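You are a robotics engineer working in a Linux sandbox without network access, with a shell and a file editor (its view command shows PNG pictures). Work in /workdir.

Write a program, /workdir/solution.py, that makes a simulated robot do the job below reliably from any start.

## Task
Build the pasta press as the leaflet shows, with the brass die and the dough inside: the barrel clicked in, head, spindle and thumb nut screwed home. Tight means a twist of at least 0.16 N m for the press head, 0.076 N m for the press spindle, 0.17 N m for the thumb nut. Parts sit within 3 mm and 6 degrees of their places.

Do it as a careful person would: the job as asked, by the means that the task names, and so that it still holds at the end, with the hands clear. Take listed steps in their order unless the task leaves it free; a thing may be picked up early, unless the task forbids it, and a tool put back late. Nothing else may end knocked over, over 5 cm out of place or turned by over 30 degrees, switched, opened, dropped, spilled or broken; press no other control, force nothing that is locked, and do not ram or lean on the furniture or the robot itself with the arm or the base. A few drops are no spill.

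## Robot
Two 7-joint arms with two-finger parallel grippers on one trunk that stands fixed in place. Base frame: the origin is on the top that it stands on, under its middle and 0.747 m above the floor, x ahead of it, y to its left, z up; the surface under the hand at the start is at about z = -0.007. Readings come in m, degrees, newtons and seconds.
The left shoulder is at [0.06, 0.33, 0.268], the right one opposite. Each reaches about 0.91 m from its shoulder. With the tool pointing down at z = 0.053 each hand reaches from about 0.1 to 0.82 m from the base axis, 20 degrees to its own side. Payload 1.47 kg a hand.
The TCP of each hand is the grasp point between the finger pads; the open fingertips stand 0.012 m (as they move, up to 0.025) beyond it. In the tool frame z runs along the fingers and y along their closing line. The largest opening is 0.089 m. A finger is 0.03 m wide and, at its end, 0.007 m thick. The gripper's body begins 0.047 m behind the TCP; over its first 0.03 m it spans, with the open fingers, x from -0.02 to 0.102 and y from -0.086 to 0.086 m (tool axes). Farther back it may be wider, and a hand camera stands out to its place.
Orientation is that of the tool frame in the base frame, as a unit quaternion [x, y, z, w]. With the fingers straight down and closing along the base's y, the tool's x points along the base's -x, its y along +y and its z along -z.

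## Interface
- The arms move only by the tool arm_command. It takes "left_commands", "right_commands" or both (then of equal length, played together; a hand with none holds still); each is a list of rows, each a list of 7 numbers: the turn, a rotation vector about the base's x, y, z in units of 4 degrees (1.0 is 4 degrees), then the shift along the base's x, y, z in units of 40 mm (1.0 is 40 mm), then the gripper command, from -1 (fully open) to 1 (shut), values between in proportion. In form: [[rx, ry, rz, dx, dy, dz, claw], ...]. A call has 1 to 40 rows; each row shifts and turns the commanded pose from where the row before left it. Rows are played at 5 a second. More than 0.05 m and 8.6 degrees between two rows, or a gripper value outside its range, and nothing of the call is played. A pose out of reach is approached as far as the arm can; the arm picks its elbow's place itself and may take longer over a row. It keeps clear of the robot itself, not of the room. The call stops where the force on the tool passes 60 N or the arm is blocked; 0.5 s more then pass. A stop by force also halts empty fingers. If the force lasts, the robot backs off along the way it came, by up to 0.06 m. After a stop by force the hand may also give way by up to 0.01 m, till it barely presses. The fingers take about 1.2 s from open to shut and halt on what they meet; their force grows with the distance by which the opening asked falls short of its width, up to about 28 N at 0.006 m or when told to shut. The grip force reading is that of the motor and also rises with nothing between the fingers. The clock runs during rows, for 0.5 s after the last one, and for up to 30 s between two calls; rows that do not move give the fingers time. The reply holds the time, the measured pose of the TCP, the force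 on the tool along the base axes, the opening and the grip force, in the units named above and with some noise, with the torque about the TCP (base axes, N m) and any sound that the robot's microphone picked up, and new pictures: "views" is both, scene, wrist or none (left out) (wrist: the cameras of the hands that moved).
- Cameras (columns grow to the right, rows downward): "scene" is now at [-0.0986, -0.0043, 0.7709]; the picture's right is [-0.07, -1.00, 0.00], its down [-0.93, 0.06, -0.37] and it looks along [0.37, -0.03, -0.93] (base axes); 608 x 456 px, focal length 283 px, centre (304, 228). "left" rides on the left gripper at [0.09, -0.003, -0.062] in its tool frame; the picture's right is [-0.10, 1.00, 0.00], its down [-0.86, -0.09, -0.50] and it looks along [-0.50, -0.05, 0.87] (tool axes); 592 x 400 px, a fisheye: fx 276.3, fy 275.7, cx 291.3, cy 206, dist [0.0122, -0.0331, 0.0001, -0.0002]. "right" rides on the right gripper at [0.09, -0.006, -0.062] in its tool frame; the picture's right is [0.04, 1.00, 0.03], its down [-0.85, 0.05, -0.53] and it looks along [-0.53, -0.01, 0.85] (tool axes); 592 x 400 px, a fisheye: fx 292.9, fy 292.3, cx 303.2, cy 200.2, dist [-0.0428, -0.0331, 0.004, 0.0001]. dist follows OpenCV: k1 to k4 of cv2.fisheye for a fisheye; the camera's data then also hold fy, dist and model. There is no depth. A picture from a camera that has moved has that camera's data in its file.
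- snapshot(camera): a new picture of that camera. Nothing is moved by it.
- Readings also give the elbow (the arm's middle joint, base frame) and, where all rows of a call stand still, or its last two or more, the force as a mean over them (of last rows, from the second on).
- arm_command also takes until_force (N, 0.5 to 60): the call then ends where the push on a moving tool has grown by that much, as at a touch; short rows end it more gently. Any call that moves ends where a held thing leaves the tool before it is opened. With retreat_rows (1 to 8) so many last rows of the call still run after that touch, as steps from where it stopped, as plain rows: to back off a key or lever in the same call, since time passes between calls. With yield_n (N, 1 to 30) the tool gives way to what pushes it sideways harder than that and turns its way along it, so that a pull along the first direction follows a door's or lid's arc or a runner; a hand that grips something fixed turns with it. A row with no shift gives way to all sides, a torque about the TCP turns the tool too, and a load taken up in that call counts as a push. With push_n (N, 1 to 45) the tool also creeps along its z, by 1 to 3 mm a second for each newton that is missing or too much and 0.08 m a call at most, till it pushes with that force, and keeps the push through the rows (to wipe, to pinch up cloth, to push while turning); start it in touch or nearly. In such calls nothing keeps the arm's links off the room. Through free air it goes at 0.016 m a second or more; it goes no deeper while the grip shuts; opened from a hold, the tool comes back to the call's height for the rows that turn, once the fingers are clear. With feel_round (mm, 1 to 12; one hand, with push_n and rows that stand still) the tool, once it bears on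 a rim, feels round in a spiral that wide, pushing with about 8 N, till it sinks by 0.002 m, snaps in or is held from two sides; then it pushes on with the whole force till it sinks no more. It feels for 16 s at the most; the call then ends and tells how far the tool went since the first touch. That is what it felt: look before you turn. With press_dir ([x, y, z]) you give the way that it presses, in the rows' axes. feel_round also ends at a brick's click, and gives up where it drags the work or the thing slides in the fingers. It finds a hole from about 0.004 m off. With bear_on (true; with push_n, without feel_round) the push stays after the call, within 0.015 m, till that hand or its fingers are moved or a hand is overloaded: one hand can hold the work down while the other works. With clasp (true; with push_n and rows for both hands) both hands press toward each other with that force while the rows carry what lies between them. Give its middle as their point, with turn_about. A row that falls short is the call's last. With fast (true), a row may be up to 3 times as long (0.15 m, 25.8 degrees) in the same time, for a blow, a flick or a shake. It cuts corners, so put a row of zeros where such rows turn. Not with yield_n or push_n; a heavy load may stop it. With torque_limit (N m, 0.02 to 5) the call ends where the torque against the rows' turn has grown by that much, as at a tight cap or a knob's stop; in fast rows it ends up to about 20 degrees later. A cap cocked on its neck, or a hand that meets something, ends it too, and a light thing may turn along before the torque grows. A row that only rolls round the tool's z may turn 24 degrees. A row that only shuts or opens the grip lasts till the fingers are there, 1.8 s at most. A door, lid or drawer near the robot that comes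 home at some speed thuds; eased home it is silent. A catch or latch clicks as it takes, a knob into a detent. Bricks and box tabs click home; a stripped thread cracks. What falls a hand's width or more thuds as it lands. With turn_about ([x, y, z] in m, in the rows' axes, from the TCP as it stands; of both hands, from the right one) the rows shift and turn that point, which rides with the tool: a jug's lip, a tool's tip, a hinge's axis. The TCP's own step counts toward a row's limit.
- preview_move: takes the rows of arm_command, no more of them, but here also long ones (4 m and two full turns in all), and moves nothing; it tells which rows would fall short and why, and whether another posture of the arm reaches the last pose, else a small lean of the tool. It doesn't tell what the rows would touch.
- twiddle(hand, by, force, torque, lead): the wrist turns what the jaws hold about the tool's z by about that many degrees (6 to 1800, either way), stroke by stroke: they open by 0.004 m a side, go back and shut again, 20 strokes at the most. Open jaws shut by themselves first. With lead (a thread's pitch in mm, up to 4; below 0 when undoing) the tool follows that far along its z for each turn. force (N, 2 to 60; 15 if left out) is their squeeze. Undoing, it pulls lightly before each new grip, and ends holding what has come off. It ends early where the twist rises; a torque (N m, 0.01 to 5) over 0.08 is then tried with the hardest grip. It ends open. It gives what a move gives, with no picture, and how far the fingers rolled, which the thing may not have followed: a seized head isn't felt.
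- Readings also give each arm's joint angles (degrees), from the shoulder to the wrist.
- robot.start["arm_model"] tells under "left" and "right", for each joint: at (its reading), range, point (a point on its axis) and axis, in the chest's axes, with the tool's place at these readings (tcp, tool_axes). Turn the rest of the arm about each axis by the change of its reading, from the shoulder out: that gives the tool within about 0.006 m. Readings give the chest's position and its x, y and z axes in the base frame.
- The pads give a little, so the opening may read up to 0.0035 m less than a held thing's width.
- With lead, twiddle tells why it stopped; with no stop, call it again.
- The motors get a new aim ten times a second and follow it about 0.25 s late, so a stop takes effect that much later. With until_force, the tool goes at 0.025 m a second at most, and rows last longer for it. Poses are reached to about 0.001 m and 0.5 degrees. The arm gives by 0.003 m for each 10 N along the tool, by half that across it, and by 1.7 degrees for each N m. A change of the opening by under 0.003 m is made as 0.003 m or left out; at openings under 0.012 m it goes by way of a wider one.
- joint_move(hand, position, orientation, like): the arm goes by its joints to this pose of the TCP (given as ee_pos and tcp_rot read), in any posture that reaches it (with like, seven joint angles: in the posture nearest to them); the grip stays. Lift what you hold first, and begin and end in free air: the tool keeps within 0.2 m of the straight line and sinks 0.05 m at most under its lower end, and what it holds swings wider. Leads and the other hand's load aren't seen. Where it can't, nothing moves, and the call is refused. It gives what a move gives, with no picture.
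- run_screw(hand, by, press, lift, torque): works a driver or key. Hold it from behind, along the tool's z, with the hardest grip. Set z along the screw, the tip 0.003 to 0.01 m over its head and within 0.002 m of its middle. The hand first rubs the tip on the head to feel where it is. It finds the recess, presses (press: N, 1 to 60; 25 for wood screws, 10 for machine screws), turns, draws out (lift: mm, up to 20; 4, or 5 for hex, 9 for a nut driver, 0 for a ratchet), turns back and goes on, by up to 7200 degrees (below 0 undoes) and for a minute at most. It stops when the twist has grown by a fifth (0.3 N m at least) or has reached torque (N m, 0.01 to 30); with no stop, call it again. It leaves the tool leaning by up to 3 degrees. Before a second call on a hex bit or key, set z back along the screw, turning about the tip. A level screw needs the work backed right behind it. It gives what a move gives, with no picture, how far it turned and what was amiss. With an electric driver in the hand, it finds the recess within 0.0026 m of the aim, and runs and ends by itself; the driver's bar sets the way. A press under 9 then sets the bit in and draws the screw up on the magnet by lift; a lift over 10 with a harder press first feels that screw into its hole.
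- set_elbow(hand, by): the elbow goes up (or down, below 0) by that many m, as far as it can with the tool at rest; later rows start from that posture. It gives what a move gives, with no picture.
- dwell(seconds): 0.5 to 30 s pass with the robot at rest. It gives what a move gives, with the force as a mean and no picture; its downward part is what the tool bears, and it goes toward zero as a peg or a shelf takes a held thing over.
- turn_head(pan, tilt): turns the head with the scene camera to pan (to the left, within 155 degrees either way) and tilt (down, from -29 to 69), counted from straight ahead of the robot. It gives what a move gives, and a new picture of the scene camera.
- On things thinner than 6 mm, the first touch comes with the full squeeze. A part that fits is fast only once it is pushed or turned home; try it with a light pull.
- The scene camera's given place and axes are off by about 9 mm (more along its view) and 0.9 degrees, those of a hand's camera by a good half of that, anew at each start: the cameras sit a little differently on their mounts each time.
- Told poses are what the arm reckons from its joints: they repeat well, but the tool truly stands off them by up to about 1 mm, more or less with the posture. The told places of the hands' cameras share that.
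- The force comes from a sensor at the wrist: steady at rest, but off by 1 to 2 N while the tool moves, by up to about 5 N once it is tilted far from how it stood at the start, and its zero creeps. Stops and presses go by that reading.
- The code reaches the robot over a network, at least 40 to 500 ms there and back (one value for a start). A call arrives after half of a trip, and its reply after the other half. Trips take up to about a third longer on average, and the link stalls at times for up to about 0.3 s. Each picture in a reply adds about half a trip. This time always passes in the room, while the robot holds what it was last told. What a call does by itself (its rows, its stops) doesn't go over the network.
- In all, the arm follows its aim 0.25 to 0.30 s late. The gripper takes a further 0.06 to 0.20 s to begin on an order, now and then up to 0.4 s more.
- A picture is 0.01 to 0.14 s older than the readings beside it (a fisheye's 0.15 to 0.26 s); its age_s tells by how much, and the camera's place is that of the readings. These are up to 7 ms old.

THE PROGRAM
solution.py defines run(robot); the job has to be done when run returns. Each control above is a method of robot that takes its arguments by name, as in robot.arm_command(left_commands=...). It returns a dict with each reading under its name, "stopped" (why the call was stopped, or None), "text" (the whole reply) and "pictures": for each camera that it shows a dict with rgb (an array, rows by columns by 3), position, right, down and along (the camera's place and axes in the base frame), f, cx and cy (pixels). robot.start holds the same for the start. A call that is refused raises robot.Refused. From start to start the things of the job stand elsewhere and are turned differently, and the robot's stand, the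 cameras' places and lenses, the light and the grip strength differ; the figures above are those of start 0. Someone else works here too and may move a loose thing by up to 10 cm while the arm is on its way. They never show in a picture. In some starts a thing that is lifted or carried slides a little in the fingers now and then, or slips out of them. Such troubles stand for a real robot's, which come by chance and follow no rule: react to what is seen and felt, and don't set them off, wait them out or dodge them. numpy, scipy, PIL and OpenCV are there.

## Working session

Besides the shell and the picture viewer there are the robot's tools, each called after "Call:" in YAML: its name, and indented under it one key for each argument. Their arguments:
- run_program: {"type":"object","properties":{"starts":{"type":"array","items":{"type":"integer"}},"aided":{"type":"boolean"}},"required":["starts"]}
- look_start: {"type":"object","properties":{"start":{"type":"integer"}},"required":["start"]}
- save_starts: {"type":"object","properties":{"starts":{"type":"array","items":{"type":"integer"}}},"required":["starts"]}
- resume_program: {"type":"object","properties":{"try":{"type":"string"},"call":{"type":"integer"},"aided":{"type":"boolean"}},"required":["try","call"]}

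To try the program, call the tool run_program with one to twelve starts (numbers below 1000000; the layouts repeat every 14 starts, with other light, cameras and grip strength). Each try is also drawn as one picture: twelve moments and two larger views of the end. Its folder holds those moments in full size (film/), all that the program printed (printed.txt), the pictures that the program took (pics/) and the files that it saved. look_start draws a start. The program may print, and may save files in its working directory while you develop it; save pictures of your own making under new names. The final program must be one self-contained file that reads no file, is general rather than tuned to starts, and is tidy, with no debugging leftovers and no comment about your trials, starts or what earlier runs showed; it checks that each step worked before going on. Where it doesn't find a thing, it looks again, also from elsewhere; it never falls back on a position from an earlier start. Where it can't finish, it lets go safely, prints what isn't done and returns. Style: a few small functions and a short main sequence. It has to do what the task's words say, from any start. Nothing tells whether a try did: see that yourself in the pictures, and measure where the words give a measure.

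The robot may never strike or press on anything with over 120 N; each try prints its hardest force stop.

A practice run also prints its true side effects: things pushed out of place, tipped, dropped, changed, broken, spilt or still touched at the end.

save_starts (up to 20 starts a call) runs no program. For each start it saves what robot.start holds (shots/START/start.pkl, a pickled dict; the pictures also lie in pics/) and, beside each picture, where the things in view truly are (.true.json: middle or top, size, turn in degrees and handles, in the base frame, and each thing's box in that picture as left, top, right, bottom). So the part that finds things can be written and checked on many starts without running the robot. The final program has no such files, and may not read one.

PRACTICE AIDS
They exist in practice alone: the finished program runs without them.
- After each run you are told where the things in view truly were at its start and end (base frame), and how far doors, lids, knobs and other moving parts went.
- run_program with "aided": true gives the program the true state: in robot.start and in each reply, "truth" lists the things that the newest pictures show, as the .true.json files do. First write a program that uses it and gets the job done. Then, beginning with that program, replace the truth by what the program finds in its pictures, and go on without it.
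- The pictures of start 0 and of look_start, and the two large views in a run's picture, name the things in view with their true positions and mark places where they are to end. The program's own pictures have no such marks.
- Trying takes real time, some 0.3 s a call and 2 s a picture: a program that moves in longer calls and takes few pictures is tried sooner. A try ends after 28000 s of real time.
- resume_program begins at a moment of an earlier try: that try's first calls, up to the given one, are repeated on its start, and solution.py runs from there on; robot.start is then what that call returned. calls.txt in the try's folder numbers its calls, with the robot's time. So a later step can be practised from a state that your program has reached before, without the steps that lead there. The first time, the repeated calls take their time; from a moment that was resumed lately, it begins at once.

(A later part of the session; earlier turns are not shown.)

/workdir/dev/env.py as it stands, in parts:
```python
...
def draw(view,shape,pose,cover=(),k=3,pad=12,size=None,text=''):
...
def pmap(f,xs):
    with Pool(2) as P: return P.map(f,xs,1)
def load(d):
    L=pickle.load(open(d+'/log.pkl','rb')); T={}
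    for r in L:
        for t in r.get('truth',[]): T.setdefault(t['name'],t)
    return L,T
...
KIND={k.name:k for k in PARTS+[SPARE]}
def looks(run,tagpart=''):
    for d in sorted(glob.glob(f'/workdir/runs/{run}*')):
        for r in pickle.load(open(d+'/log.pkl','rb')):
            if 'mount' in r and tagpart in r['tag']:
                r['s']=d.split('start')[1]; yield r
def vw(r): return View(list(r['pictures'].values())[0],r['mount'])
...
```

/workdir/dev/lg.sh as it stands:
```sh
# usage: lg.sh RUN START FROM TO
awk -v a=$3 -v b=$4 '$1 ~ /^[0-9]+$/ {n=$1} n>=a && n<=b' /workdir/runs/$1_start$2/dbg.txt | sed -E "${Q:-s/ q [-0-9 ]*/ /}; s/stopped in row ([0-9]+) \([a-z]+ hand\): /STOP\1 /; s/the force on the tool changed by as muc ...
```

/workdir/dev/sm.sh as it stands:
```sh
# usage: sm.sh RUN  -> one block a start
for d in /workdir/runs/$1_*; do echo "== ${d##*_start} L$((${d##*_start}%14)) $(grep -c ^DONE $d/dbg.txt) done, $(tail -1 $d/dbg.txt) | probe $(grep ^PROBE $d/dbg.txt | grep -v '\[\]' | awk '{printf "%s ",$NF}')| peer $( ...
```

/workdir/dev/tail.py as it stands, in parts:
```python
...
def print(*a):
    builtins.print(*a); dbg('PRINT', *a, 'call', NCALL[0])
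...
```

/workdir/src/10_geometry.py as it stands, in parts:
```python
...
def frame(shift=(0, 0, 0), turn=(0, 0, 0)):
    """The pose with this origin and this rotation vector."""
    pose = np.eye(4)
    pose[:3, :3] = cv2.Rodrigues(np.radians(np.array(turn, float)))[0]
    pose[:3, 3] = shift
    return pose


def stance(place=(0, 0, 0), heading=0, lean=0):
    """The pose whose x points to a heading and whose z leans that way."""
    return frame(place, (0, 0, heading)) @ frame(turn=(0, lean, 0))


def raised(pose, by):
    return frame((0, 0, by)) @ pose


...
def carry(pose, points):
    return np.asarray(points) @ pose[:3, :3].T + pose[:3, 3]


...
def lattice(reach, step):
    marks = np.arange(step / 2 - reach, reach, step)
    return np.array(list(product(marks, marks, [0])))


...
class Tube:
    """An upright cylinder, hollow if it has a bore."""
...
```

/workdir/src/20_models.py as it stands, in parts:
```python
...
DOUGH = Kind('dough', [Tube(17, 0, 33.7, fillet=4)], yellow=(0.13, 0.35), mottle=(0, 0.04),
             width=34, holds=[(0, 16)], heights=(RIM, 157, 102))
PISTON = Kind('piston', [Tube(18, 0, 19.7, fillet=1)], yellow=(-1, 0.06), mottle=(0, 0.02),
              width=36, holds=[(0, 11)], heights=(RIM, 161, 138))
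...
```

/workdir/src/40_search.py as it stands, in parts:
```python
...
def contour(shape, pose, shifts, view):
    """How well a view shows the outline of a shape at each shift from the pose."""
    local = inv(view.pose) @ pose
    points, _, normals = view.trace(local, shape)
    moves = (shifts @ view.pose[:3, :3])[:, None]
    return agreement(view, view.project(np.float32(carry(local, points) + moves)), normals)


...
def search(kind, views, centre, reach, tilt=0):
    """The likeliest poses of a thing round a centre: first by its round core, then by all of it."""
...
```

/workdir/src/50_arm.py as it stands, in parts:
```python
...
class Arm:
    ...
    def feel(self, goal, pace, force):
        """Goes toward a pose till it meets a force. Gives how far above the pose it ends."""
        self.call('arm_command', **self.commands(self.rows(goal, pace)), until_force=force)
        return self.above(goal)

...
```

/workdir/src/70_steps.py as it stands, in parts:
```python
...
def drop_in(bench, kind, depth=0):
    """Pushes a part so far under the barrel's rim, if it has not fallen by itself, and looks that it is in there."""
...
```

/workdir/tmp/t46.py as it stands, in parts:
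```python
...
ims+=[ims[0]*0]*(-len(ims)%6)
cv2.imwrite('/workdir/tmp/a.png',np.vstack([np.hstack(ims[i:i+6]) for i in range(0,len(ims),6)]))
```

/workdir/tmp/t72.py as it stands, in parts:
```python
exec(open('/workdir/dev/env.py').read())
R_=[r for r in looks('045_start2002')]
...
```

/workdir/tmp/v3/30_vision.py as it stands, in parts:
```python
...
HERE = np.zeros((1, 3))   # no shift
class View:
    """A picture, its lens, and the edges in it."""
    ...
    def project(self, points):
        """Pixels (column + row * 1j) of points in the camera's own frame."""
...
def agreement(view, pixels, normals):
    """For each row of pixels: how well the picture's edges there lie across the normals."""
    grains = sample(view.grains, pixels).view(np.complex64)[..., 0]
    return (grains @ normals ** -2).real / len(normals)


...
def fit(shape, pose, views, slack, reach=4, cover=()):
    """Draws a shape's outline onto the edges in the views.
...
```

```bash
cd /workdir && W=170 sh dev/lg.sh 046 3011 880 975 | sed 's/stops so far: 1, the hardest at 61 N//' | grep -vE "travel|rise/|inspect/lower|lower/move|creep/feel|tour/move|grip/rest|^SPOT" | head -30; for s in 3010 3013 3018 3023; do echo $s; grep -A4 "^PROBE piston" runs/046_start$s/dbg.txt | sed 's/ q [-0-9 ]*/ /' | cut -c1-170; done
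```

```text
IDENT piston 0.31 (785.7 670.5 7.5 h-157.0 t94.8) None
919 probe/move l t2134 (500.2 349.5 180.3 h2.6 t-0.2) F -1.46 0.12 0.64 w0.0 21.5 
920 probe/feel l t2136 (500.8 349.3 164.5 h2.2 t0.2) F -1.1 -0.1 1.5 w0.0 22.0  STOP5 force
921 probe/feel l t2137 (500.5 349.3 164.4 h2.2 t0.2) F -1.7 0.0 1.6 w0.0 21.7  STOP3 force
PROBE piston 24.2
922 drop_in/<genexpr>/feel l t2143 (501.5 350.3 141.4 h2.3 t-0.3) F -2.89 1.84 5.89 w0.0 22.4 
PEER piston 0.03
DONE piston (500.7 349.6 122.1 h-135.8 t0.0) None
STEP head call 928
932 reach_for/move l t2163 (640.4 262.9 139.4 h14.4 t0.2) F -1.31 -0.1 0.9 w63.6 0.1 
933 reach_for/move l t2164 (641.6 262.0 139.9 h14.4 t0.2) F -1.65 -0.06 1.05 w63.6 0.1 
   sight head (638.2 262.7 -9.4 h134.2 t0.0) None like 0.70
   sight head (638.4 263.2 -9.0 h134.2 t0.0) None like 0.71
938 reach_for/move l t2174 (638.3 263.3 54.3 h14.1 t-0.4) F -1.53 -0.16 1.11 w63.6 0.1 
   sight head (638.5 263.4 -8.8 h134.2 t0.0) None like 0.60
942 fetch/move l t2184 (637.9 263.6 27.6 h14.1 t-0.2) F -1.63 0.01 -0.88 w50.8 27.2 
   held head (638.7 263.7 26.2 h134.2 t-0.2) None
944 hop/swing l t2188 (609.9 288.0 27.8 h14.6 t0.7) F -1.4 0.3 -1.1 w50.8 28.0 
945 hop/move l t2190 (609.3 287.6 72.2 h14.5 t0.7) F -1.64 -0.13 -0.69 w50.8 27.1 
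946 hop/swing l t2191 (577.1 310.4 73.6 h14.7 t1.1) F -1.7 0.1 -0.8 w50.8 27.6 
947 hop/move l t2194 (576.9 310.0 178.1 h14.6 t1.1) F -1.57 -0.14 -0.79 w50.8 27.2 
948 hop/swing l t2195 (539.5 330.7 178.3 h14.6 t1.1) F -1.6 0.0 -0.6 w50.8 27.6 
949 hop/swing l t2197 (500.3 349.0 178.5 h14.1 t-0.3) F -1.4 -0.4 -1.0 w50.8 27.4 
951 enter/move l t2198 (499.8 349.7 170.9 h14.1 t-0.3) F -1.41 0.1 -0.79 w50.8 26.9 
   held head (500.7 350.0 169.6 h134.2 t-0.3) None
953 enter/move l t2202 (499.9 349.8 163.4 h14.1 t0.5) F -1.57 0.09 -0.72 w50.8 27.7 
954 enter/feel l t2204 (500.0 349.7 150.8 h14.1 t-0.2) F -1.2 0.2 -0.7 w50.8 27.8  STOP9 force
955 holds_fast/feel l t2206 (499.4 349.3 152.4 h14.1 t-0.3) F -1.51 -0.16 -0.74 w50.8 27.8 
956 holds_fast/feel l t2209 (499.2 349.1 160.6 h14.1 t-0.3) F -1.49 -0.01 -0.82 w50.8 27.2 
PULL head False
3010
PROBE piston 23.9
409 drop_in/<genexpr>/feel l t821 (206.0 -32.0 164.7 h-68.1 t-0.3) F -0.43 1.61 6.95 w0.0 21.7 
410 drop_in/<genexpr>/feel l t823 (205.4 -32.1 161.0 h-68.1 t-0.3) F -0.3 1.61 7.09 w0.0 21.9 
412 travel/rise/move l t826 (204.8 -30.4 316.2 h-68.1 t-0.1) F -0.97 0.68 0.88 w0.0 21.3 
413 travel/rise/move l t827 (205.0 -32.6 319.2 h-68.1 t-0.1) F -0.92 0.51 0.46 w0.0 20.6 
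3013
PROBE piston 23.0
329 drop_in/<genexpr>/feel l t707 (186.8 -19.6 160.7 h-70.0 t-0.1) F -1.68 3.08 9.35 w0.0 21.8 
330 drop_in/<genexpr>/feel l t710 (186.7 -19.3 156.8 h-70.0 t-0.3) F -1.56 1.96 9.38 w0.0 22.1 
332 travel/rise/move l t713 (186.6 -18.0 315.7 h-70.0 t0.1) F 0.07 0.48 1.11 w0.0 22.8 
333 travel/rise/move l t714 (186.5 -19.5 320.1 h-70.0 t0.1) F 0.35 0.28 0.98 w0.0 22.6 
3018
PROBE piston 23.8
338 drop_in/<genexpr>/feel l t711 (191.9 -42.9 164.7 h-70.5 t-0.3) F -2.78 3.68 9.58 w0.0 22.0 
339 drop_in/<genexpr>/feel l t714 (191.5 -42.8 158.3 h-70.4 t0.4) F -1.26 2.6 9.33 w0.0 22.3 
341 travel/rise/move l t717 (191.1 -42.0 313.9 h-70.4 t0.5) F -0.94 -0.12 -1.05 w0.0 17.5 
342 travel/rise/move l t718 (190.7 -42.7 319.8 h-70.4 t0.5) F -0.83 -0.1 -1.16 w0.0 17.7 
3023
PROBE piston 23.0
245 drop_in/<genexpr>/feel r t506 (204.5 -355.7 153.0 h-10.0 t-0.3) F -2.32 0.81 7.79 w0.0 22.2 
246 drop_in/<genexpr>/feel r t508 (204.4 -355.5 149.7 h-9.9 t-0.4) F -0.37 -0.33 6.72 w0.0 22.1 
248 travel/rise/move r t511 (203.2 -355.0 316.4 h-9.9 t-0.3) F -0.14 0.06 -0.23 w0.0 22.8 
249 travel/rise/move r t512 (204.4 -355.9 320.1 h-9.9 t-0.3) F 0.4 0.09 -0.66 w0.0 22.5 
```

```bash
cd /workdir; ls runs/046_start3011 | head; grep -h -c "sticks in the mouth" runs/0[34]*/printed.txt | sort | uniq -c; grep -l "sticks in the mouth" runs/*/printed.txt
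```

```text
1-# notes (dev only)
2:Leaflet: barrel->ring(lugs in notches), brass die, dough, piston, head, spindle, crank (points to -y of stand frame in leaflet; stand +x = toward column/wall), nut.
3-Layout = start%14. Families: A 0,2,3,4,7,8,9,11 (stand~(0.22,-0.04)); B 1,5,10,12 (stand~(0.5,0.4), wall ~0.2m from left shoulder); C 6,13 (stand~(0.23,-0.35), parts round right base)
4-Scale 0.93..1.08 common to all parts (start 8: 1.044). Nominal mm:
5-stand: plate 126 sq, bolts +-52 top z~14, ring centre x=-20, r 23/33.7, top 124.5 bottom 100, notches +-y +-15deg 10 deep, column x=38 r13
6:barrel r18.5/21.5 h85, lugs 9 wide to r31 z34-44, lip r14.4; die r18 h16; dough r17 h34; piston r18 h20; head r26 h21 boss r13 h28 hole 7.4; nut r12.5 h15 hole 2.9
7-spindle (foot 6 above table in block 60x60x32): thread r6.5 0-57, collar r13 57-73, square 9mm 73-84, stud r2.7 84-98
8-crank: hub 22x22x10 hole 10.5 at -38 from truth centre, bar 17x6, knob r12 at +75 from hole top 45
9-start 8 ring: left(0.1913,-0.0406) right(0.1908,-0.0415) stand yaw -6.5, z0=-0.0055
--
--
39-layout C (ring r=136): normal posture vertical OK down to z138 with camera outward only (rel heading +-70 blocked by own column); flipped no better
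40:run030: column apex = ring top (touch column). lug press works (snap 12..44N). piston push may need >16N. spindle is caught 0..6mm above boss (thread phase) -> pull test; NEVER rise unguarded holding part in press (pulled barrel out). feel_round timeout leaves commanded pose off by 7mm -> follow with guarded touch.
41-dev/sm.sh RUN (summary), dev/lg.sh RUN START FROM TO, dev/rep.py (rep, repdef)
42-B wall: contact at model 'behind'=371; joint_move ends up to 5deg of J1 off `like` (toward J3=0) -> BACKDROP 335 + cost on swivel. dough is rendered squashed in y when held. close looks: edges only (no colour gates). slip-outs ~25% of full runs?: need lying barrel/spindle/dough recovery; crank near mast: relocate by knob
43-crank home 231.5, nut home 243. DESIGN: grasps in part frame (any lean; lying parts picked at world tilt 45, inserted directly at lean 45); no direct plan -> relocate (put_down at midpoints of first places); seek = all rests, score minus score in first survey; screwed parts checked by touch on top
--
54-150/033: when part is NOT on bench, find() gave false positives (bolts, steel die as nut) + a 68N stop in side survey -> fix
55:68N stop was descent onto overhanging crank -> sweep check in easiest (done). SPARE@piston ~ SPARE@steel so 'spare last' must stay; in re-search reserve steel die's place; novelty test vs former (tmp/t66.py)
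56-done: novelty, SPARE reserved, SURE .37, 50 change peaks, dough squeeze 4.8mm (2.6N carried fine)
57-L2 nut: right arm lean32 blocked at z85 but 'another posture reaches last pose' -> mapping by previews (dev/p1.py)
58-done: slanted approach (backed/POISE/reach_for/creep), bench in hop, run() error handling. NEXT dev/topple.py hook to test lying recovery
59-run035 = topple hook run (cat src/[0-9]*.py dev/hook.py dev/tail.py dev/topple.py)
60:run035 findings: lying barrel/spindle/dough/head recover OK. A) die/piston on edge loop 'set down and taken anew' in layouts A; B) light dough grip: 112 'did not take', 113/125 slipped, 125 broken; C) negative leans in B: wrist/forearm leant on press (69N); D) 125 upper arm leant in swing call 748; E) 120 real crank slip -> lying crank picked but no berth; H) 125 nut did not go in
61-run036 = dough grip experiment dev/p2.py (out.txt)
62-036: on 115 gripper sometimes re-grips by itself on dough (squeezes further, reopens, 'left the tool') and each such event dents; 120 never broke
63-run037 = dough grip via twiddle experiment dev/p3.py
--
79-run044 = topple3 hook (topple + forced draw_out) + plain 1002,1005,111
80:run044: 6/12 under stress. fails: 111 die rolled 700mm away; 200,205 nut no hand; 207 piston no hand; 202 crank + 96N stop; 203 barrel ended in hand
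81-random-layout MC (tmp/mcl.py) 560/560 ok. drag works on lying cylinders
82-044 fixes: creep goes on after false stop (progress>2); rise: preview, else straighten; effort: wrist bearing within 45deg of outward (202 hit own shoulder 96N); parked hand as obstacle. TODO 201 forearm lean call 971; 111 die carried high in layout C; 1002 barrel did not go in
83-done those + headroom (hop) fix + level(); tmp/mcn.py = MC for normal places (HIGH = carried high)
calls.txt
dbg.txt
film
film.png
log.pkl
pics
printed.txt
solution.py
    119 0
      1 2
runs/046_start3011/printed.txt
```

```bash
cd /workdir && grep -c "drop_in.*feel.*force on the tool changed" runs/0[34]*/dbg.txt | grep -v ":0"; grep -h "^PROBE piston" runs/0[34]*/dbg.txt | awk '{printf "%s ",$3}'; echo; cat dev/env.py | head -80; grep -nE "^(537|55[7-9]|56[0-9]) " runs/046_start3011/dbg.txt | grep -o "^[0-9]*:[0-9]* .*look.* L[0-9]*" | awk '{print $1,$NF}'
```

```text
runs/030_start112/dbg.txt:1
runs/030_start115/dbg.txt:1
runs/031_start100/dbg.txt:2
runs/031_start104/dbg.txt:2
runs/031_start105/dbg.txt:1
runs/031_start109/dbg.txt:2
runs/031_start112/dbg.txt:2
runs/031_start127/dbg.txt:2
runs/031_start145/dbg.txt:2
runs/031_start150/dbg.txt:2
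runs/033_start100/dbg.txt:2
runs/033_start102/dbg.txt:1
runs/033_start104/dbg.txt:2
runs/033_start105/dbg.txt:1
runs/033_start107/dbg.txt:2
runs/033_start111/dbg.txt:2
runs/033_start112/dbg.txt:2
runs/033_start115/dbg.txt:2
runs/033_start120/dbg.txt:2
runs/033_start127/dbg.txt:2
runs/033_start145/dbg.txt:2
runs/033_start150/dbg.txt:2
runs/035_start120/dbg.txt:2
runs/035_start125/dbg.txt:2
runs/035_start127/dbg.txt:2
runs/035_start145/dbg.txt:2
runs/035_start150/dbg.txt:2
runs/042_start100/dbg.txt:2
runs/042_start1004/dbg.txt:2
runs/042_start1006/dbg.txt:2
runs/042_start1013/dbg.txt:2
runs/042_start111/dbg.txt:2
runs/042_start115/dbg.txt:2
runs/044_start1002/dbg.txt:2
runs/044_start202/dbg.txt:2
runs/044_start205/dbg.txt:2
runs/044_start208/dbg.txt:2
runs/045_start2002/dbg.txt:2
runs/045_start2003/dbg.txt:2
runs/045_start2004/dbg.txt:2
runs/045_start2005/dbg.txt:2
runs/045_start2007/dbg.txt:2
runs/045_start2008/dbg.txt:2
runs/045_start2009/dbg.txt:2
runs/045_start2010/dbg.txt:2
runs/045_start2012/dbg.txt:2
runs/045_start2015/dbg.txt:1
runs/046_start3010/dbg.txt:2
runs/046_start3011/dbg.txt:14
runs/046_start3012/dbg.txt:2
runs/046_start3013/dbg.txt:2
runs/046_start3014/dbg.txt:2
runs/046_start3016/dbg.txt:2
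runs/046_start3018/dbg.txt:2
runs/046_start3019/dbg.txt:2
runs/046_start3020/dbg.txt:2
runs/046_start3023/dbg.txt:2
17.0 25.2 0.2 0.1 22.3 27.1 17.2 18.4 19.9 11.6 7.1 26.8 0.6 1.9 20.9 26.4 23.4 21.8 20.4 19.2 21.6 -0.1 20.7 19.6 16.6 22.9 20.3 19.4 -0.2 24.7 -0.2 25.1 0.7 0.3 -0.6 22.3 23.7 23.3 20.8 -0.3 0.4 -0.2 22.2 -0.7 0.1 0.5 20.8 18.2 21.8 10.0 23.8 -0.4 22.7 16.9 24.4 19.7 21.8 0.3 0.5 23.9 24.7 24.3 24.2 17.4 23.0 15.4 0.5 20.7 0.6 23.8 20.2 16.0 23.0 
import pickle,time,sys,glob,os,copy
for f in sorted(glob.glob('/workdir/src/[0-9]*.py')): exec(compile(open(f).read(),f,'exec'))
np.set_printoptions(precision=2,suppress=True,linewidth=200)
sys.path.insert(0,'/workdir/dev'); from geo import tile
def draw(view,shape,pose,cover=(),k=3,pad=12,size=None,text=''):
    pts,px,n=view.trace(inv(view.pose)@pose,shape,cover)
    x0,y0=int(max(px.real.min()-pad,0)),int(max(px.imag.min()-pad,0))
    im=view.lens['rgb'][y0:int(px.imag.max()+pad),x0:int(px.real.max()+pad),::-1]
    if im.size==0: return np.zeros((10,10,3),np.uint8)
    if size: k=size/max(im.shape[:2])
    im=cv2.resize(im,None,fx=k,fy=k,interpolation=cv2.INTER_CUBIC)
    for p in px: cv2.circle(im,(int((p.real-x0+.5)*k),int((p.imag-y0+.5)*k)),int(len(im)>200),(0,255,0),-1)
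    im=im[::-1,::-1].copy() if 'dist' in view.lens else im
    cv2.putText(im,text,(2,12),0,.45,(0,255,255),1)
    return im
def dims(make,p0,obs,cover=(),w=3,its=6):
    """make(p)->shape; obs: list of (view,pose). Gauss-Newton on the dimensions."""
    p=np.array(p0,float)
    for it in range(its):
        J=[];R=[];W=[]
        for v,pose in obs:
            local=inv(v.pose)@pose; eye=inv(local)[:3,3]
            al=lambda q: np.vstack([e for s in make(q) for e in s.edges(eye)])[:,:3]
            A=al(p); pts,px,n=v.trace(local,make(p),cover)
            idx=norm(A[None]-pts[:,None],axis=2).argmin(1)
            f,t=nearest_edges(v,px,n,w)
            cols=[]
            for e in np.eye(len(p)):
                B=al(p+1e-4*e)
                cols.append(((v.project(carry(local,B[idx]))-px)/n).real*1e4 if len(B)==len(A) else 0*t)
            J.append(np.transpose(cols));R.append(((px-f)/n).real);W.append(t)
        J=np.vstack(J);R=np.concatenate(R);W=np.concatenate(W)/(1+(R/(1.5 if it<3 else .7))**2)
        H=J.T*W@J; p-=np.linalg.solve(H+.3*np.eye(len(p)),J.T@(W*R))
    return p
import json
STARTS=sorted((int(d) for d in os.listdir('/workdir/shots')),key=lambda s:(s%14,s))
def shot(s):
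    st=pickle.load(open(f'/workdir/shots/{s}/start.pkl','rb')); T={}
    for f in glob.glob(f'/workdir/shots/{s}/pics/*.true.json'):
        for t in json.load(open(f))['things']: T[t['name']]=t
    return st,T
cv2.setNumThreads(1)
from multiprocessing import Pool
def pmap(f,xs):
    with Pool(2) as P: return P.map(f,xs,1)
def load(d):
    L=pickle.load(open(d+'/log.pkl','rb')); T={}
    for r in L:
        for t in r.get('truth',[]): T.setdefault(t['name'],t)
    return L,T
SURV=sorted(glob.glob('/workdir/runs/02[67]_*'))
TN={'barrel':'press barrel','dough':'pasta dough','piston':'press piston','head':'press head','spindle':'press spindle','crank':'press crank'}
def true_pose(kind,T,stand):
    t=T.get(TN.get(kind.name,kind.name))
    if t is None: return None
    S=norm(stand[:,0]); P=stance((t['centre'][0]*1e3,t['centre'][1]*1e3,stand[2,3]),t['yaw'])@sized(S)
    return P@frame((37,0,0)) if kind is CRANK else P
def survey_views(d,hands=('left','right'),pick=lambda vp:True):
    L,T=load(d); C=pickle.load(open('/workdir/tmp/cals.pkl','rb'))[d]
    V=[]
    for h in hands:
        for r in L:
            if h in C and 'vp' in r and h in r['pictures'] and pick(r['vp']):
                v=View(r['pictures'][h],C[h][1]); v.vp=r['vp']; v.h=h; V.append(v)
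    return V,T,C
KIND={k.name:k for k in PARTS+[SPARE]}
def looks(run,tagpart=''):
    for d in sorted(glob.glob(f'/workdir/runs/{run}*')):
        for r in pickle.load(open(d+'/log.pkl','rb')):
            if 'mount' in r and tagpart in r['tag']:
                r['s']=d.split('start')[1]; yield r
def vw(r): return View(list(r['pictures'].values())[0],r['mount'])
def tr(r,kind): return {t['name']:t for t in r['truth']}.get(TN.get(kind.name,kind.name))
def tp(r,kind): return true_pose(kind,{t['name']:t for t in r['truth']},r['stand'])
502:537 L84
527:563 L85
530:567 L86
```

```bash
cd /workdir && cat > tmp/v1.py <<'EOF'
exec(open('/workdir/dev/env.py').read())
L=pickle.load(open('/workdir/runs/046_start3011/log.pkl','rb'))
ims=[]
for r in L:
    if r['n'] in (522,525,537,563,567,571):
        im=list(r['pictures'].values())[0]['rgb'][::-1,::-1,::-1]
        v=vw(r)
        if r['n']>540:
            px=v.project(carry(inv(v.pose)@r['stand'],[(0,0,170)]))[0]; c=(int(592-px.real),int(400-px.imag)); h=45
        else:
            px=v.project(carry(inv(v.pose)@r['hand'],[(0,0,0)]))[0]; c=(int(592-px.real),int(400-px.imag)); h=85
        im=cv2.resize(np.ascontiguousarray(im[max(c[1]-h,0):c[1]+h,c[0]-h:c[0]+h]),(400,400),interpolation=cv2.INTER_CUBIC)
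        cv2.putText(im,str(r['n']),(2,14),0,.5,(0,255,255),1); ims.append(im)
cv2.imwrite('/workdir/tmp/a.png',np.vstack([np.hstack(ims[:3]),np.hstack(ims[3:6])]))
EOF
python3 tmp/v1.py
```

```text
(no output)
```

View /workdir/tmp/a.png

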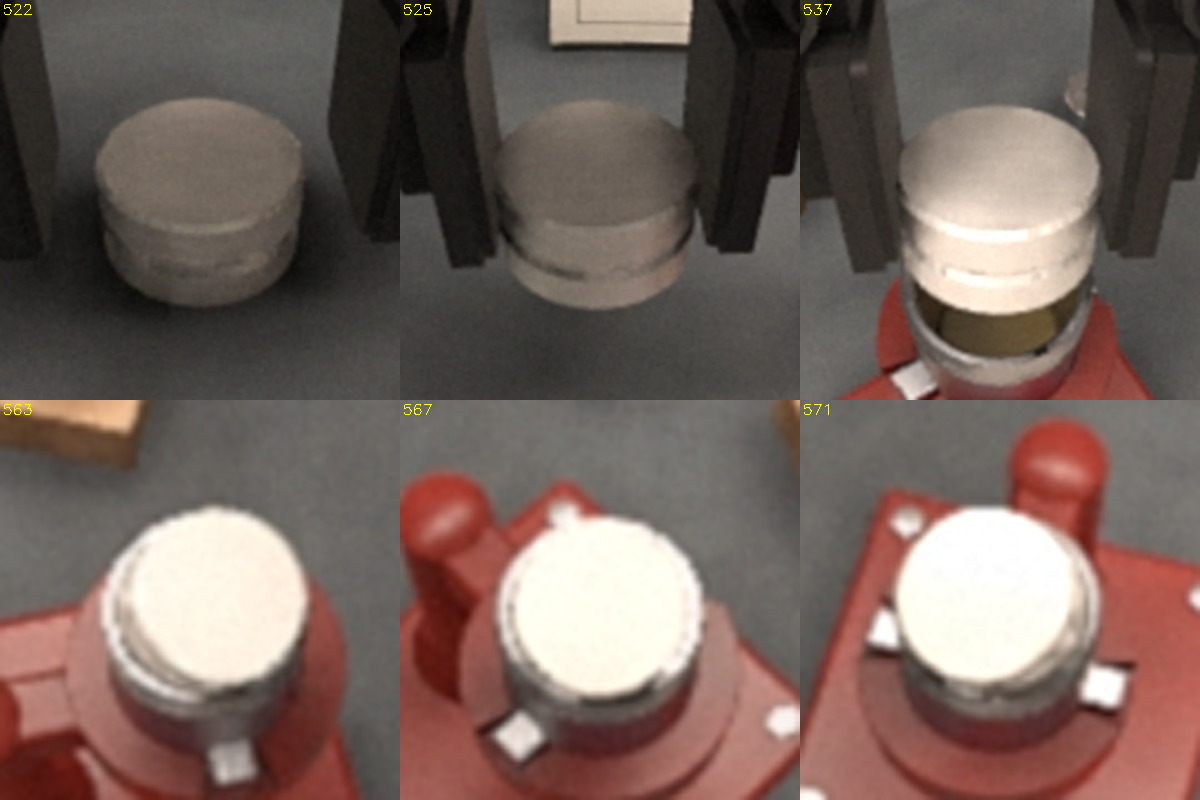

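```bash
cd /workdir && grep -H SLID runs/04[2-6]*/dbg.txt | sed 's/runs\///; s/\/dbg.txt: *held//' | cut -c1-190; grep -h "^   held" runs/04[2-6]*/dbg.txt | wc -l
```

```text
042_start1005 barrel (209.8 -3.2 139.7 h92.8 t-3.4) TRUE 209 -4 z139..227 yaw 92 tilt 3 SLID [-2.2 -0.3 -2.1] [-0.4  3.2 -0.3] call 292
042_start1005 piston (207.6 -3.0 176.5 h2.8 t0.9) TRUE 208 -3 z177..197 yaw -69 tilt 0 SLID [ 0.1  0.1 -5.3] [-0.   1.1 -0. ] call 418
042_start111 barrel (197.0 -356.6 139.1 h-86.6 t-8.6) TRUE 201 -356 z136..226 yaw 92 tilt 5 SLID [-6.3  0.3 -3.9] [ 1.7  8.6 -2.1] call 359
042_start111 brass die (206.3 -357.1 176.9 h-113.5 t-2.4) TRUE 205 -357 z176..193 yaw 167 tilt 0 SLID [ 2.4 -0.1 -3.8] [-1.4 -1.9  0. ] call 404
042_start111 head (203.3 -355.5 176.2 h126.1 t-0.4) TRUE 204 -355 z177..205 yaw 56 tilt 0 SLID [-0.7  0.2 -3.9] [ 0.2  0.4 -0. ] call 588
044_start200 head (199.7 -31.7 163.2 h-123.7 t5.5) TRUE 199 -33 z161..192 yaw 176 tilt 5 SLID [-1.   0.5 -4.7] [ 0.2 -5.5  0.1] call 589
044_start201 head (492.1 394.0 177.9 h108.3 t3.1) TRUE 492 394 z176..208 yaw 108 tilt 3 SLID [ 4.9 -0.2 -6.1] [ 0.  -2.8  0. ] call 646
044_start202 dough (173.4 -195.2 42.7 h3.8 t96.5) TRUE 159 -194 z20..62 yaw 71 tilt 93 SLID [-2.3 -1.7  1.3] [ 0.4 -5.3  0.2] call 357
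044_start205 dough (206.5 -12.1 185.2 h-30.5 t1.0) TRUE 206 -12 z185..220 yaw -123 tilt 0 SLID [ 0.5  0.1 -3.7] [-0.8 -0.5  0. ] call 437
044_start208 barrel (447.2 388.2 135.0 h-133.3 t-0.3) TRUE 447 388 z136..224 yaw 47 tilt 1 SLID [-1.9  0.3 -6.4] [0.  0.3 0.4] call 105
044_start208 spindle (448.2 386.5 197.9 h163.8 t0.2) TRUE 448 388 z204..305 yaw -18 tilt 1 SLID [-0.1  0.3 -3.1] [ 0.1  0.2 -2.5] call 549
045_start2002 crank (54.3 -229.1 22.6 h-89.1 t5.1) TRUE 53 -192 z27..75 yaw -90 tilt 0 SLID [ 4.3 -0.7 -4.5] [-0.7 -4.9  0.1] call 546
045_start2004 brass die (198.2 -25.6 186.1 h-4.0 t0.4) TRUE 199 -26 z186..203 yaw -64 tilt 0 SLID [ 0.7 -0.2 -2.8] [-0.2 -0.2 -0.1] call 245
045_start2005 crank (192.1 -92.3 266.8 h-85.5 t6.6) TRUE 190 -57 z269..320 yaw -85 tilt 3 SLID [ 3.8  0.3 -7.5] [ 0.3 -6.5 -0.2] call 570
046_start3010 piston (204.7 -31.2 186.8 h-31.4 t1.4) None SLID [-0.5 -0.4 -5.1] [-0.2  1.1 -0. ] call 395
046_start3010 crank (220.7 -105.4 269.8 h-78.4 t11.6) None SLID [  7.2  -0.4 -12.6] [ -0.8 -11.5  -0.1] call 576
046_start3011 piston (367.8 323.9 25.0 h134.3 t-17.3) None SLID [-4.4 -0.3 -1.1] [ 0.1 17.4  0. ] call 525
046_start3011 crank (562.5 312.3 251.6 h-30.9 t3.3) None SLID [ 0.6  1.5 -3.1] [1.8 3.2 1.1] call 1081
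046_start3016 piston (196.0 -353.7 184.6 h-83.3 t-2.3) None SLID [-0.3  0.5 -0.2] [-0.6 -2.3  0. ] call 280
765
```

```bash
cd /workdir && cat > tmp/rg.py <<'EOF'
exec(open('/workdir/dev/env.py').read())
def scan(r,shape=None):
    kind=KIND[r['kind']]; view=vw(r); H=r['held']; side=list(r['pictures'])[0]; S=norm(r['stand'][:,0]); shape=shape or kind.shape
    hand=r['hand']@np.diag([1,1000*r[side+'_gripper_width']/(kind.width*S) if kind is DOUGH else 1,1,1])
    shifts=lattice(18.5,1)[:,[0,2,1]]; out=[]
    for pitch in range(-30,31,3):
        held=stance((0,0,10),lean=pitch)@raised(H,-10)
        raw=contour(shape,hand@held,shifts@hand[:3,:3].T,view); sc=raw*(1-.007*abs(pitch)-.02*norm(shifts,axis=1)); i=sc.argmax()
        out.append((sc[i],raw[i],pitch,*shifts[i][[0,2]]))
    base=contour(shape,hand@H,shifts@hand[:3,:3].T/18,view).max()
    return base,np.array(out)
def one(d):
    res=[]
    for r in pickle.load(open(d+'/log.pkl','rb')):
        if 'held' in r:
            b,o=scan(r); res.append((d.split('/')[-1],r['n'],r['kind'],b,o))
    return res
if __name__=='__main__':
    R=sum(pmap(one,sorted(glob.glob('/workdir/runs/04[256]*'))),[]); pickle.dump(R,open('/workdir/tmp/rg.pkl','wb'))
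    for k in KIND:
        x=[r for r in R if r[2]==k]
        if x: print(k,len(x),'base pct',np.percentile([r[3] for r in x],[0,5,25,50]),'margin big pitch',np.sort([r[4][abs(r[4][:,2])>=6,0].max()-r[3] for r in x])[::-1][:8])
    for r in R:
        o=r[4][abs(r[4][:,2])>=6]; i=o[:,0].argmax()
        if o[i,0]-r[3]>0: print(*r[:3],'%.2f'%r[3],o[i])
EOF
OMP_NUM_THREADS=1 timeout 570 python3 tmp/rg.py
```

```text
barrel 82 base pct [0.3393 0.4414 0.4902 0.5602] margin big pitch [ 0.1496  0.0056 -0.0685 -0.0874 -0.0888 -0.0933 -0.0933 -0.1011]
brass die 74 base pct [0.2239 0.5794 0.6531 0.7068] margin big pitch [ 0.3474 -0.0018 -0.0086 -0.0124 -0.0383 -0.0417 -0.0449 -0.0461]
dough 74 base pct [0.3142 0.4259 0.5114 0.5409] margin big pitch [0.061  0.0198 0.0186 0.0178 0.0164 0.0144 0.0134 0.0125]
piston 71 base pct [0.1217 0.4605 0.5265 0.6007] margin big pitch [ 0.2964  0.2515  0.0887  0.0652  0.0324 -0.0245 -0.0283 -0.0402]
head 70 base pct [0.3184 0.5944 0.653  0.7013] margin big pitch [ 0.049  -0.1682 -0.1701 -0.1712 -0.1728 -0.1808 -0.193  -0.1961]
spindle 70 base pct [0.3378 0.4365 0.5011 0.543 ] margin big pitch [ 0.0377  0.0196  0.0113  0.009  -0.0002 -0.0032 -0.0062 -0.0116]
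crank 79 base pct [0.2615 0.4274 0.5131 0.5886] margin big pitch [0.2163 0.0864 0.0851 0.0434 0.0429 0.0408 0.0261 0.015 ]
thumb nut 69 base pct [0.4467 0.532  0.6765 0.7644] margin big pitch [-0.0342 -0.0477 -0.0526 -0.0603 -0.0639 -0.0647 -0.065  -0.0668]
042_start100 376 spindle 0.46 [ 0.4727  0.4934 -6.      0.      0.    ]
042_start1000 226 dough 0.48 [0.4864 0.5186 6.     1.     0.    ]
042_start1002 365 dough 0.42 [ 0.4363  0.4777 -6.     -2.     -1.    ]
042_start1005 418 piston 0.12 [ 0.4181  0.4762 -6.      0.     -4.    ]
042_start1005 668 crank 0.41 [ 0.4567  0.4869 -6.      1.      0.    ]
042_start1005 678 crank 0.45 [ 0.4456  0.4793 -6.      1.      1.    ]
042_start1006 280 dough 0.57 [ 0.5787  0.6224  6.      1.     -1.    ]
042_start1009 195 dough 0.57 [ 0.5849  0.6235  6.      0.     -1.    ]
042_start1010 243 dough 0.52 [0.5377 0.5733 6.     1.     0.    ]
042_start1012 307 dough 0.31 [ 0.3752  0.4035 -6.      1.      1.    ]
042_start111 345 barrel 0.34 [ 0.345   0.4156 -6.     -4.     -5.    ]
042_start111 359 barrel 0.34 [0.4888 0.5552 9.     2.     2.    ]
042_start111 404 brass die 0.22 [ 0.5713  0.6719  6.      2.     -5.    ]
042_start111 445 dough 0.52 [ 0.5178  0.5405 -6.      0.      0.    ]
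042_start111 588 head 0.32 [ 0.3674  0.4106  6.     -1.     -3.    ]
042_start115 244 dough 0.41 [ 0.4165  0.448  -6.     -1.      1.    ]
042_start115 456 crank 0.60 [ 0.6139  0.6545 -6.      1.      0.    ]
045_start2002 324 dough 0.54 [ 0.5399  0.5807 -6.     -1.      1.    ]
045_start2002 338 dough 0.46 [ 0.4744  0.5168 -6.      0.     -2.    ]
045_start2002 546 crank 0.51 [ 0.5981  0.6549 -6.      2.      1.    ]
045_start2005 570 crank 0.43 [ 0.5158  0.5499 -6.      0.     -1.    ]
045_start2006 558 crank 0.56 [ 0.5632  0.6271 -6.      3.      0.    ]
045_start2008 223 piston 0.54 [ 0.5711  0.6941 15.      2.     -3.    ]
045_start2010 605 spindle 0.57 [ 0.6076  0.6343 -6.      0.      0.    ]
045_start2010 760 crank 0.59 [0.6004 0.6267 6.     0.     0.    ]
045_start2013 323 dough 0.62 [0.6348 0.6768 6.     1.     0.    ]
045_start2015 237 dough 0.56 [ 0.5606  0.603   6.      1.     -1.    ]
046_start3010 395 piston 0.16 [ 0.4102  0.4685 -6.     -1.     -4.    ]
046_start3010 576 crank 0.26 [  0.4778   0.5332 -12.       0.      -1.    ]
046_start3011 525 piston 0.34 [ 0.4275  0.523  18.      2.     -2.    ]
046_start3011 537 piston 0.55 [  0.6145   0.7227 -15.      -2.       1.    ]
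046_start3011 1081 crank 0.43 [0.471  0.4916 6.     0.     0.    ]
046_start3012 266 dough 0.60 [ 0.6081  0.6483 -6.     -1.      0.    ]
046_start3013 405 spindle 0.54 [ 0.5596  0.5966 -6.      0.     -1.    ]
046_start3014 479 crank 0.49 [ 0.5138  0.5597 -6.      2.      0.    ]
046_start3014 490 crank 0.41 [ 0.4582  0.5017 -6.      1.     -2.    ]
046_start3016 226 dough 0.54 [0.543  0.5788 6.     1.     0.    ]
046_start3017 401 spindle 0.50 [ 0.5135  0.5474 -6.      0.     -1.    ]
046_start3018 269 dough 0.55 [ 0.565   0.6078 -6.     -1.     -1.    ]
046_start3019 267 dough 0.53 [ 0.5351  0.5859 -6.     -2.     -1.    ]
046_start3020 189 dough 0.52 [ 0.5169  0.5396 -6.      0.      0.    ]
```

```bash
cd /workdir && cat > tmp/rg2.py <<'EOF'
exec(open('/workdir/tmp/rg.py').read().split('def one')[0])
R=[r for run in ('042','045','046') for r in looks(run) if r.get('kind')=='piston']
for r in R: r.pop('truth',None)
pickle.dump(R,open('/workdir/tmp/pist.pkl','wb'))
zs=np.arange(-1,21,.5); A=[]
for r in R:
    v=vw(r); local=inv(v.pose)@r['hand']@r['held']; eye=inv(local)[:3,3]; a=np.arctan2(eye[1],eye[0])+np.linspace(-1,1,20)
    row=[]
    for z in zs:
        P=np.c_[18*np.cos(a),18*np.sin(a),0*a+z]; T=np.c_[-np.sin(a),np.cos(a),0*a]
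        px=v.project(carry(local,P)); n=1j*(v.project(carry(local,P+T))-px); row.append(agreement(v,px,n/abs(n))[0])
    A.append(row)
for z,m,lo in zip(zs,np.mean(A,0),np.percentile(A,10,axis=0)): print(z,'%.2f %.2f'%(m,lo),end=' | ')
EOF
OMP_NUM_THREADS=1 python3 tmp/rg2.py
```

```text
-1.0 0.29 -0.05 | -0.5 0.58 0.12 | 0.0 0.79 0.45 | 0.5 0.89 0.80 | 1.0 0.90 0.82 | 1.5 0.83 0.68 | 2.0 0.63 0.20 | 2.5 0.36 0.04 | 3.0 0.16 -0.04 | 3.5 0.04 -0.08 | 4.0 -0.02 -0.11 | 4.5 -0.05 -0.14 | 5.0 -0.06 -0.15 | 5.5 -0.06 -0.15 | 6.0 -0.04 -0.16 | 6.5 0.04 -0.13 | 7.0 0.24 -0.03 | 7.5 0.41 0.18 | 8.0 0.41 0.17 | 8.5 0.22 -0.05 | 9.0 0.08 -0.14 | 9.5 0.15 -0.08 | 10.0 0.27 0.04 | 10.5 0.30 0.09 | 11.0 0.30 0.12 | 11.5 0.34 0.10 | 12.0 0.33 0.12 | 12.5 0.19 -0.06 | 13.0 0.00 -0.21 | 13.5 -0.11 -0.26 | 14.0 -0.17 -0.29 | 14.5 -0.22 -0.33 | 15.0 -0.27 -0.36 | 15.5 -0.29 -0.37 | 16.0 -0.28 -0.37 | 16.5 -0.25 -0.36 | 17.0 -0.19 -0.34 | 17.5 -0.06 -0.29 | 18.0 0.18 -0.15 | 18.5 0.40 0.04 | 19.0 0.43 -0.01 | 19.5 0.29 -0.06 | 20.0 0.24 0.02 | 20.5 0.35 0.17 | 
```

```bash
cd /workdir && cat > tmp/rg3.py <<'EOF'
exec(open('/workdir/tmp/rg.py').read().split('def one')[0])
R=pickle.load(open('/workdir/tmp/pist.pkl','rb')); ims=[]
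for r in R:
    if (r['s'],r['n']) in (('3011',525),('2008',223)):
        b,o=scan(r); i=o[:,0].argmax(); H=frame((o[i,3],0,o[i,4]))@stance((0,0,10),lean=o[i,2])@raised(r['held'],-10)
        for h in (r['held'],H): ims.append(cv2.resize(draw(vw(r),PISTON.shape,r['hand']@h,size=350),(350,350)))
cv2.imwrite('/workdir/tmp/a.png',np.hstack(ims))
EOF
OMP_NUM_THREADS=1 python3 tmp/rg3.py
```

```text
(no output)
```

View /workdir/tmp/a.png

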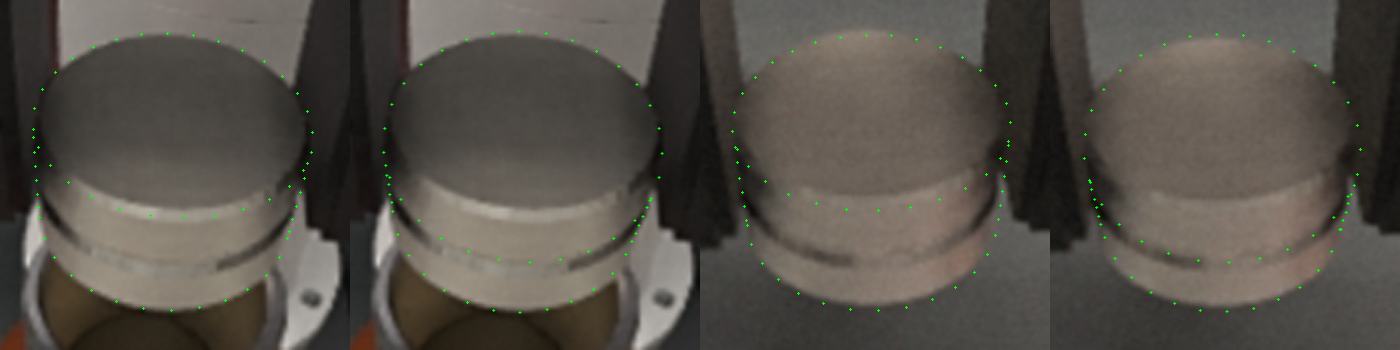

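```bash
cd /workdir && cat > tmp/rg4.py <<'EOF'
exec(open('/workdir/tmp/rg.py').read().split('def one')[0])
R=pickle.load(open('/workdir/tmp/pist.pkl','rb'))
SH={'old':PISTON.shape,'seal':[Tube(18,0,19.7,fillet=1),Tube(18,8,11.8)],'f0':[Tube(17.7,0.3,19.7),Tube(17.7,8,11.8)],'half':[Tube(17.7,0.3,19.7),Tube(17.7,.3,8)],'plain0':[Tube(17.7,0.3,19.7)]}
def one(n):
    X=[scan(r,SH[n]) for r in R]
    return n,np.percentile([b for b,o in X],[0,3,5,25,50]),np.sort([o[abs(o[:,2])>=9,0].max()-o[abs(o[:,2])<3,0].max() for b,o in X])[::-1][:6]
for x in pmap(one,list(SH)): print(*x)
EOF
OMP_NUM_THREADS=1 python3 tmp/rg4.py
```

```text
old [0.1217 0.3506 0.4605 0.5265 0.6007] [ 0.1116  0.0658  0.0474  0.0207 -0.0074 -0.0492]
seal [0.127  0.3396 0.3874 0.4712 0.5322] [ 0.1004  0.0248  0.0054 -0.0088 -0.0104 -0.018 ]
f0 [0.1242 0.3047 0.3497 0.4708 0.511 ] [ 0.0858 -0.0052 -0.0082 -0.0092 -0.0204 -0.0348]
half [0.1783 0.437  0.4588 0.5344 0.5854] [ 0.0957 -0.0596 -0.0645 -0.0757 -0.0773 -0.0865]
plain0 [0.1047 0.4246 0.4452 0.5332 0.6016] [ 0.0877  0.0072 -0.0431 -0.0435 -0.0492 -0.0531]
```

```bash
cd /workdir && cat > tmp/rg5.py <<'EOF'
exec(open('/workdir/tmp/rg.py').read().split('def one')[0])
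R=pickle.load(open('/workdir/tmp/pist.pkl','rb'))
SH={'old':PISTON.shape,'a':[Tube(17.7,0.3,19.7),Tube(17.7,.3,8)],'b':[Tube(18,0,19.7,fillet=1),Tube(18,0,8.5,fillet=1)],'c':[Tube(17.8,0,19.7),Tube(17.8,0.5,8)]}
def one(n):
    X=[scan(r,SH[n]) for r in R]
    return n,np.percentile([b for b,o in X],[0,3,5,25,50]),np.sort([o[abs(o[:,2])>=9,0].max()-o[abs(o[:,2])<3,0].max() for b,o in X])[::-1][:6]
for x in pmap(one,['b','c']): print(*x)
def two(d):
    L=[r for r in pickle.load(open(d+'/log.pkl','rb')) if 'mount' in r]; F=[r for r in L if r['cur'] is None]; side=list(F[-1]['pictures'])[0]
    V=[View(r['pictures'][side],F[-1]['mount']) for r in F if side in r['pictures']][4:]; out=[]
    S=[r for r in L if r['cur']=='piston' and 'seen' in r][:3]
    for n in SH:
        PISTON.shape=SH[n]; f=search(PISTON,V,F[-1]['stand'],390); p0=S[0]['guess']
        out+=[max([s for s,p in f if norm((p-p0)[:2,3])<15]+[0]),max([s for s,p in f if norm((p-p0)[:2,3])>15]+[0])]
        vs=[]; pose=p0
        for r in S:
            vs.append(vw(r)); pose=fit(PISTON.shape,pose,vs,(8,8,.5,0,0,0),8/len(vs))[0]
        out+=[contour(PISTON.shape,pose,HERE,vs[-1])[0],norm((pose-S[-1]['seen'])[:2,3])]
    return out
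X=np.array(pmap(two,sorted(glob.glob('/workdir/runs/04[56]*'))))
np.set_printoptions(precision=2)
print(X.min(0),np.median(X,0),X.max(0),sep='\n')
EOF
OMP_NUM_THREADS=1 timeout 570 python3 tmp/rg5.py
```

```text
b [0.1902 0.4423 0.4594 0.526  0.5925] [ 0.0398 -0.0021 -0.0197 -0.0641 -0.0761 -0.0888]
c [0.1957 0.4455 0.4716 0.5325 0.5762] [ 0.1038 -0.0634 -0.0666 -0.0672 -0.0797 -0.0797]
[0.66 0.23 0.64 0.   0.59 0.24 0.56 0.27 0.59 0.24 0.63 0.02 0.59 0.24 0.57 0.03]
[0.8  0.29 0.81 0.   0.72 0.3  0.76 0.46 0.73 0.29 0.76 0.08 0.72 0.29 0.77 0.24]
[0.92 0.49 0.94 0.   0.88 0.52 0.89 0.73 0.88 0.51 0.93 0.22 0.88 0.52 0.88 0.41]
```

```bash
cd /workdir && cat > tmp/rg6.py <<'EOF'
exec(open('/workdir/tmp/rg.py').read().split('def one')[0])
SH={'old':PISTON.shape,'c':[Tube(17.8,0,19.7),Tube(17.8,0.5,8)],'p':[Tube(17.8,0,19.7)]}
def two(d):
    L=[r for r in pickle.load(open(d+'/log.pkl','rb')) if 'mount' in r]; F=[r for r in L if r['cur'] is None]; side=list(F[-1]['pictures'])[0]
    V=[View(r['pictures'][side],F[-1]['mount']) for r in F if side in r['pictures']][4:]; out=[]
    S=[r for r in L if r['cur']=='piston' and 'seen' in r][:3]
    if not S: return None
    for n in SH:
        PISTON.shape=SH[n]; f=search(PISTON,V,F[-1]['stand'],390); p0=S[0]['guess']
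        out+=[max([s for s,p in f if norm((p-p0)[:2,3])<15]+[0]),max([s for s,p in f if norm((p-p0)[:2,3])>15]+[0])]
    return out
X=np.array([x for x in pmap(two,sorted(glob.glob('/workdir/runs/04[256]*'))) if x])
np.set_printoptions(precision=2)
M=X[:,::2]-X[:,1::2]; print(np.sort(M,0)[:5].T)
EOF
OMP_NUM_THREADS=1 timeout 570 python3 tmp/rg6.py
```

```text
[[0.33 0.33 0.37 0.38 0.39]
 [0.24 0.25 0.26 0.3  0.31]
 [0.31 0.32 0.35 0.36 0.38]]
```

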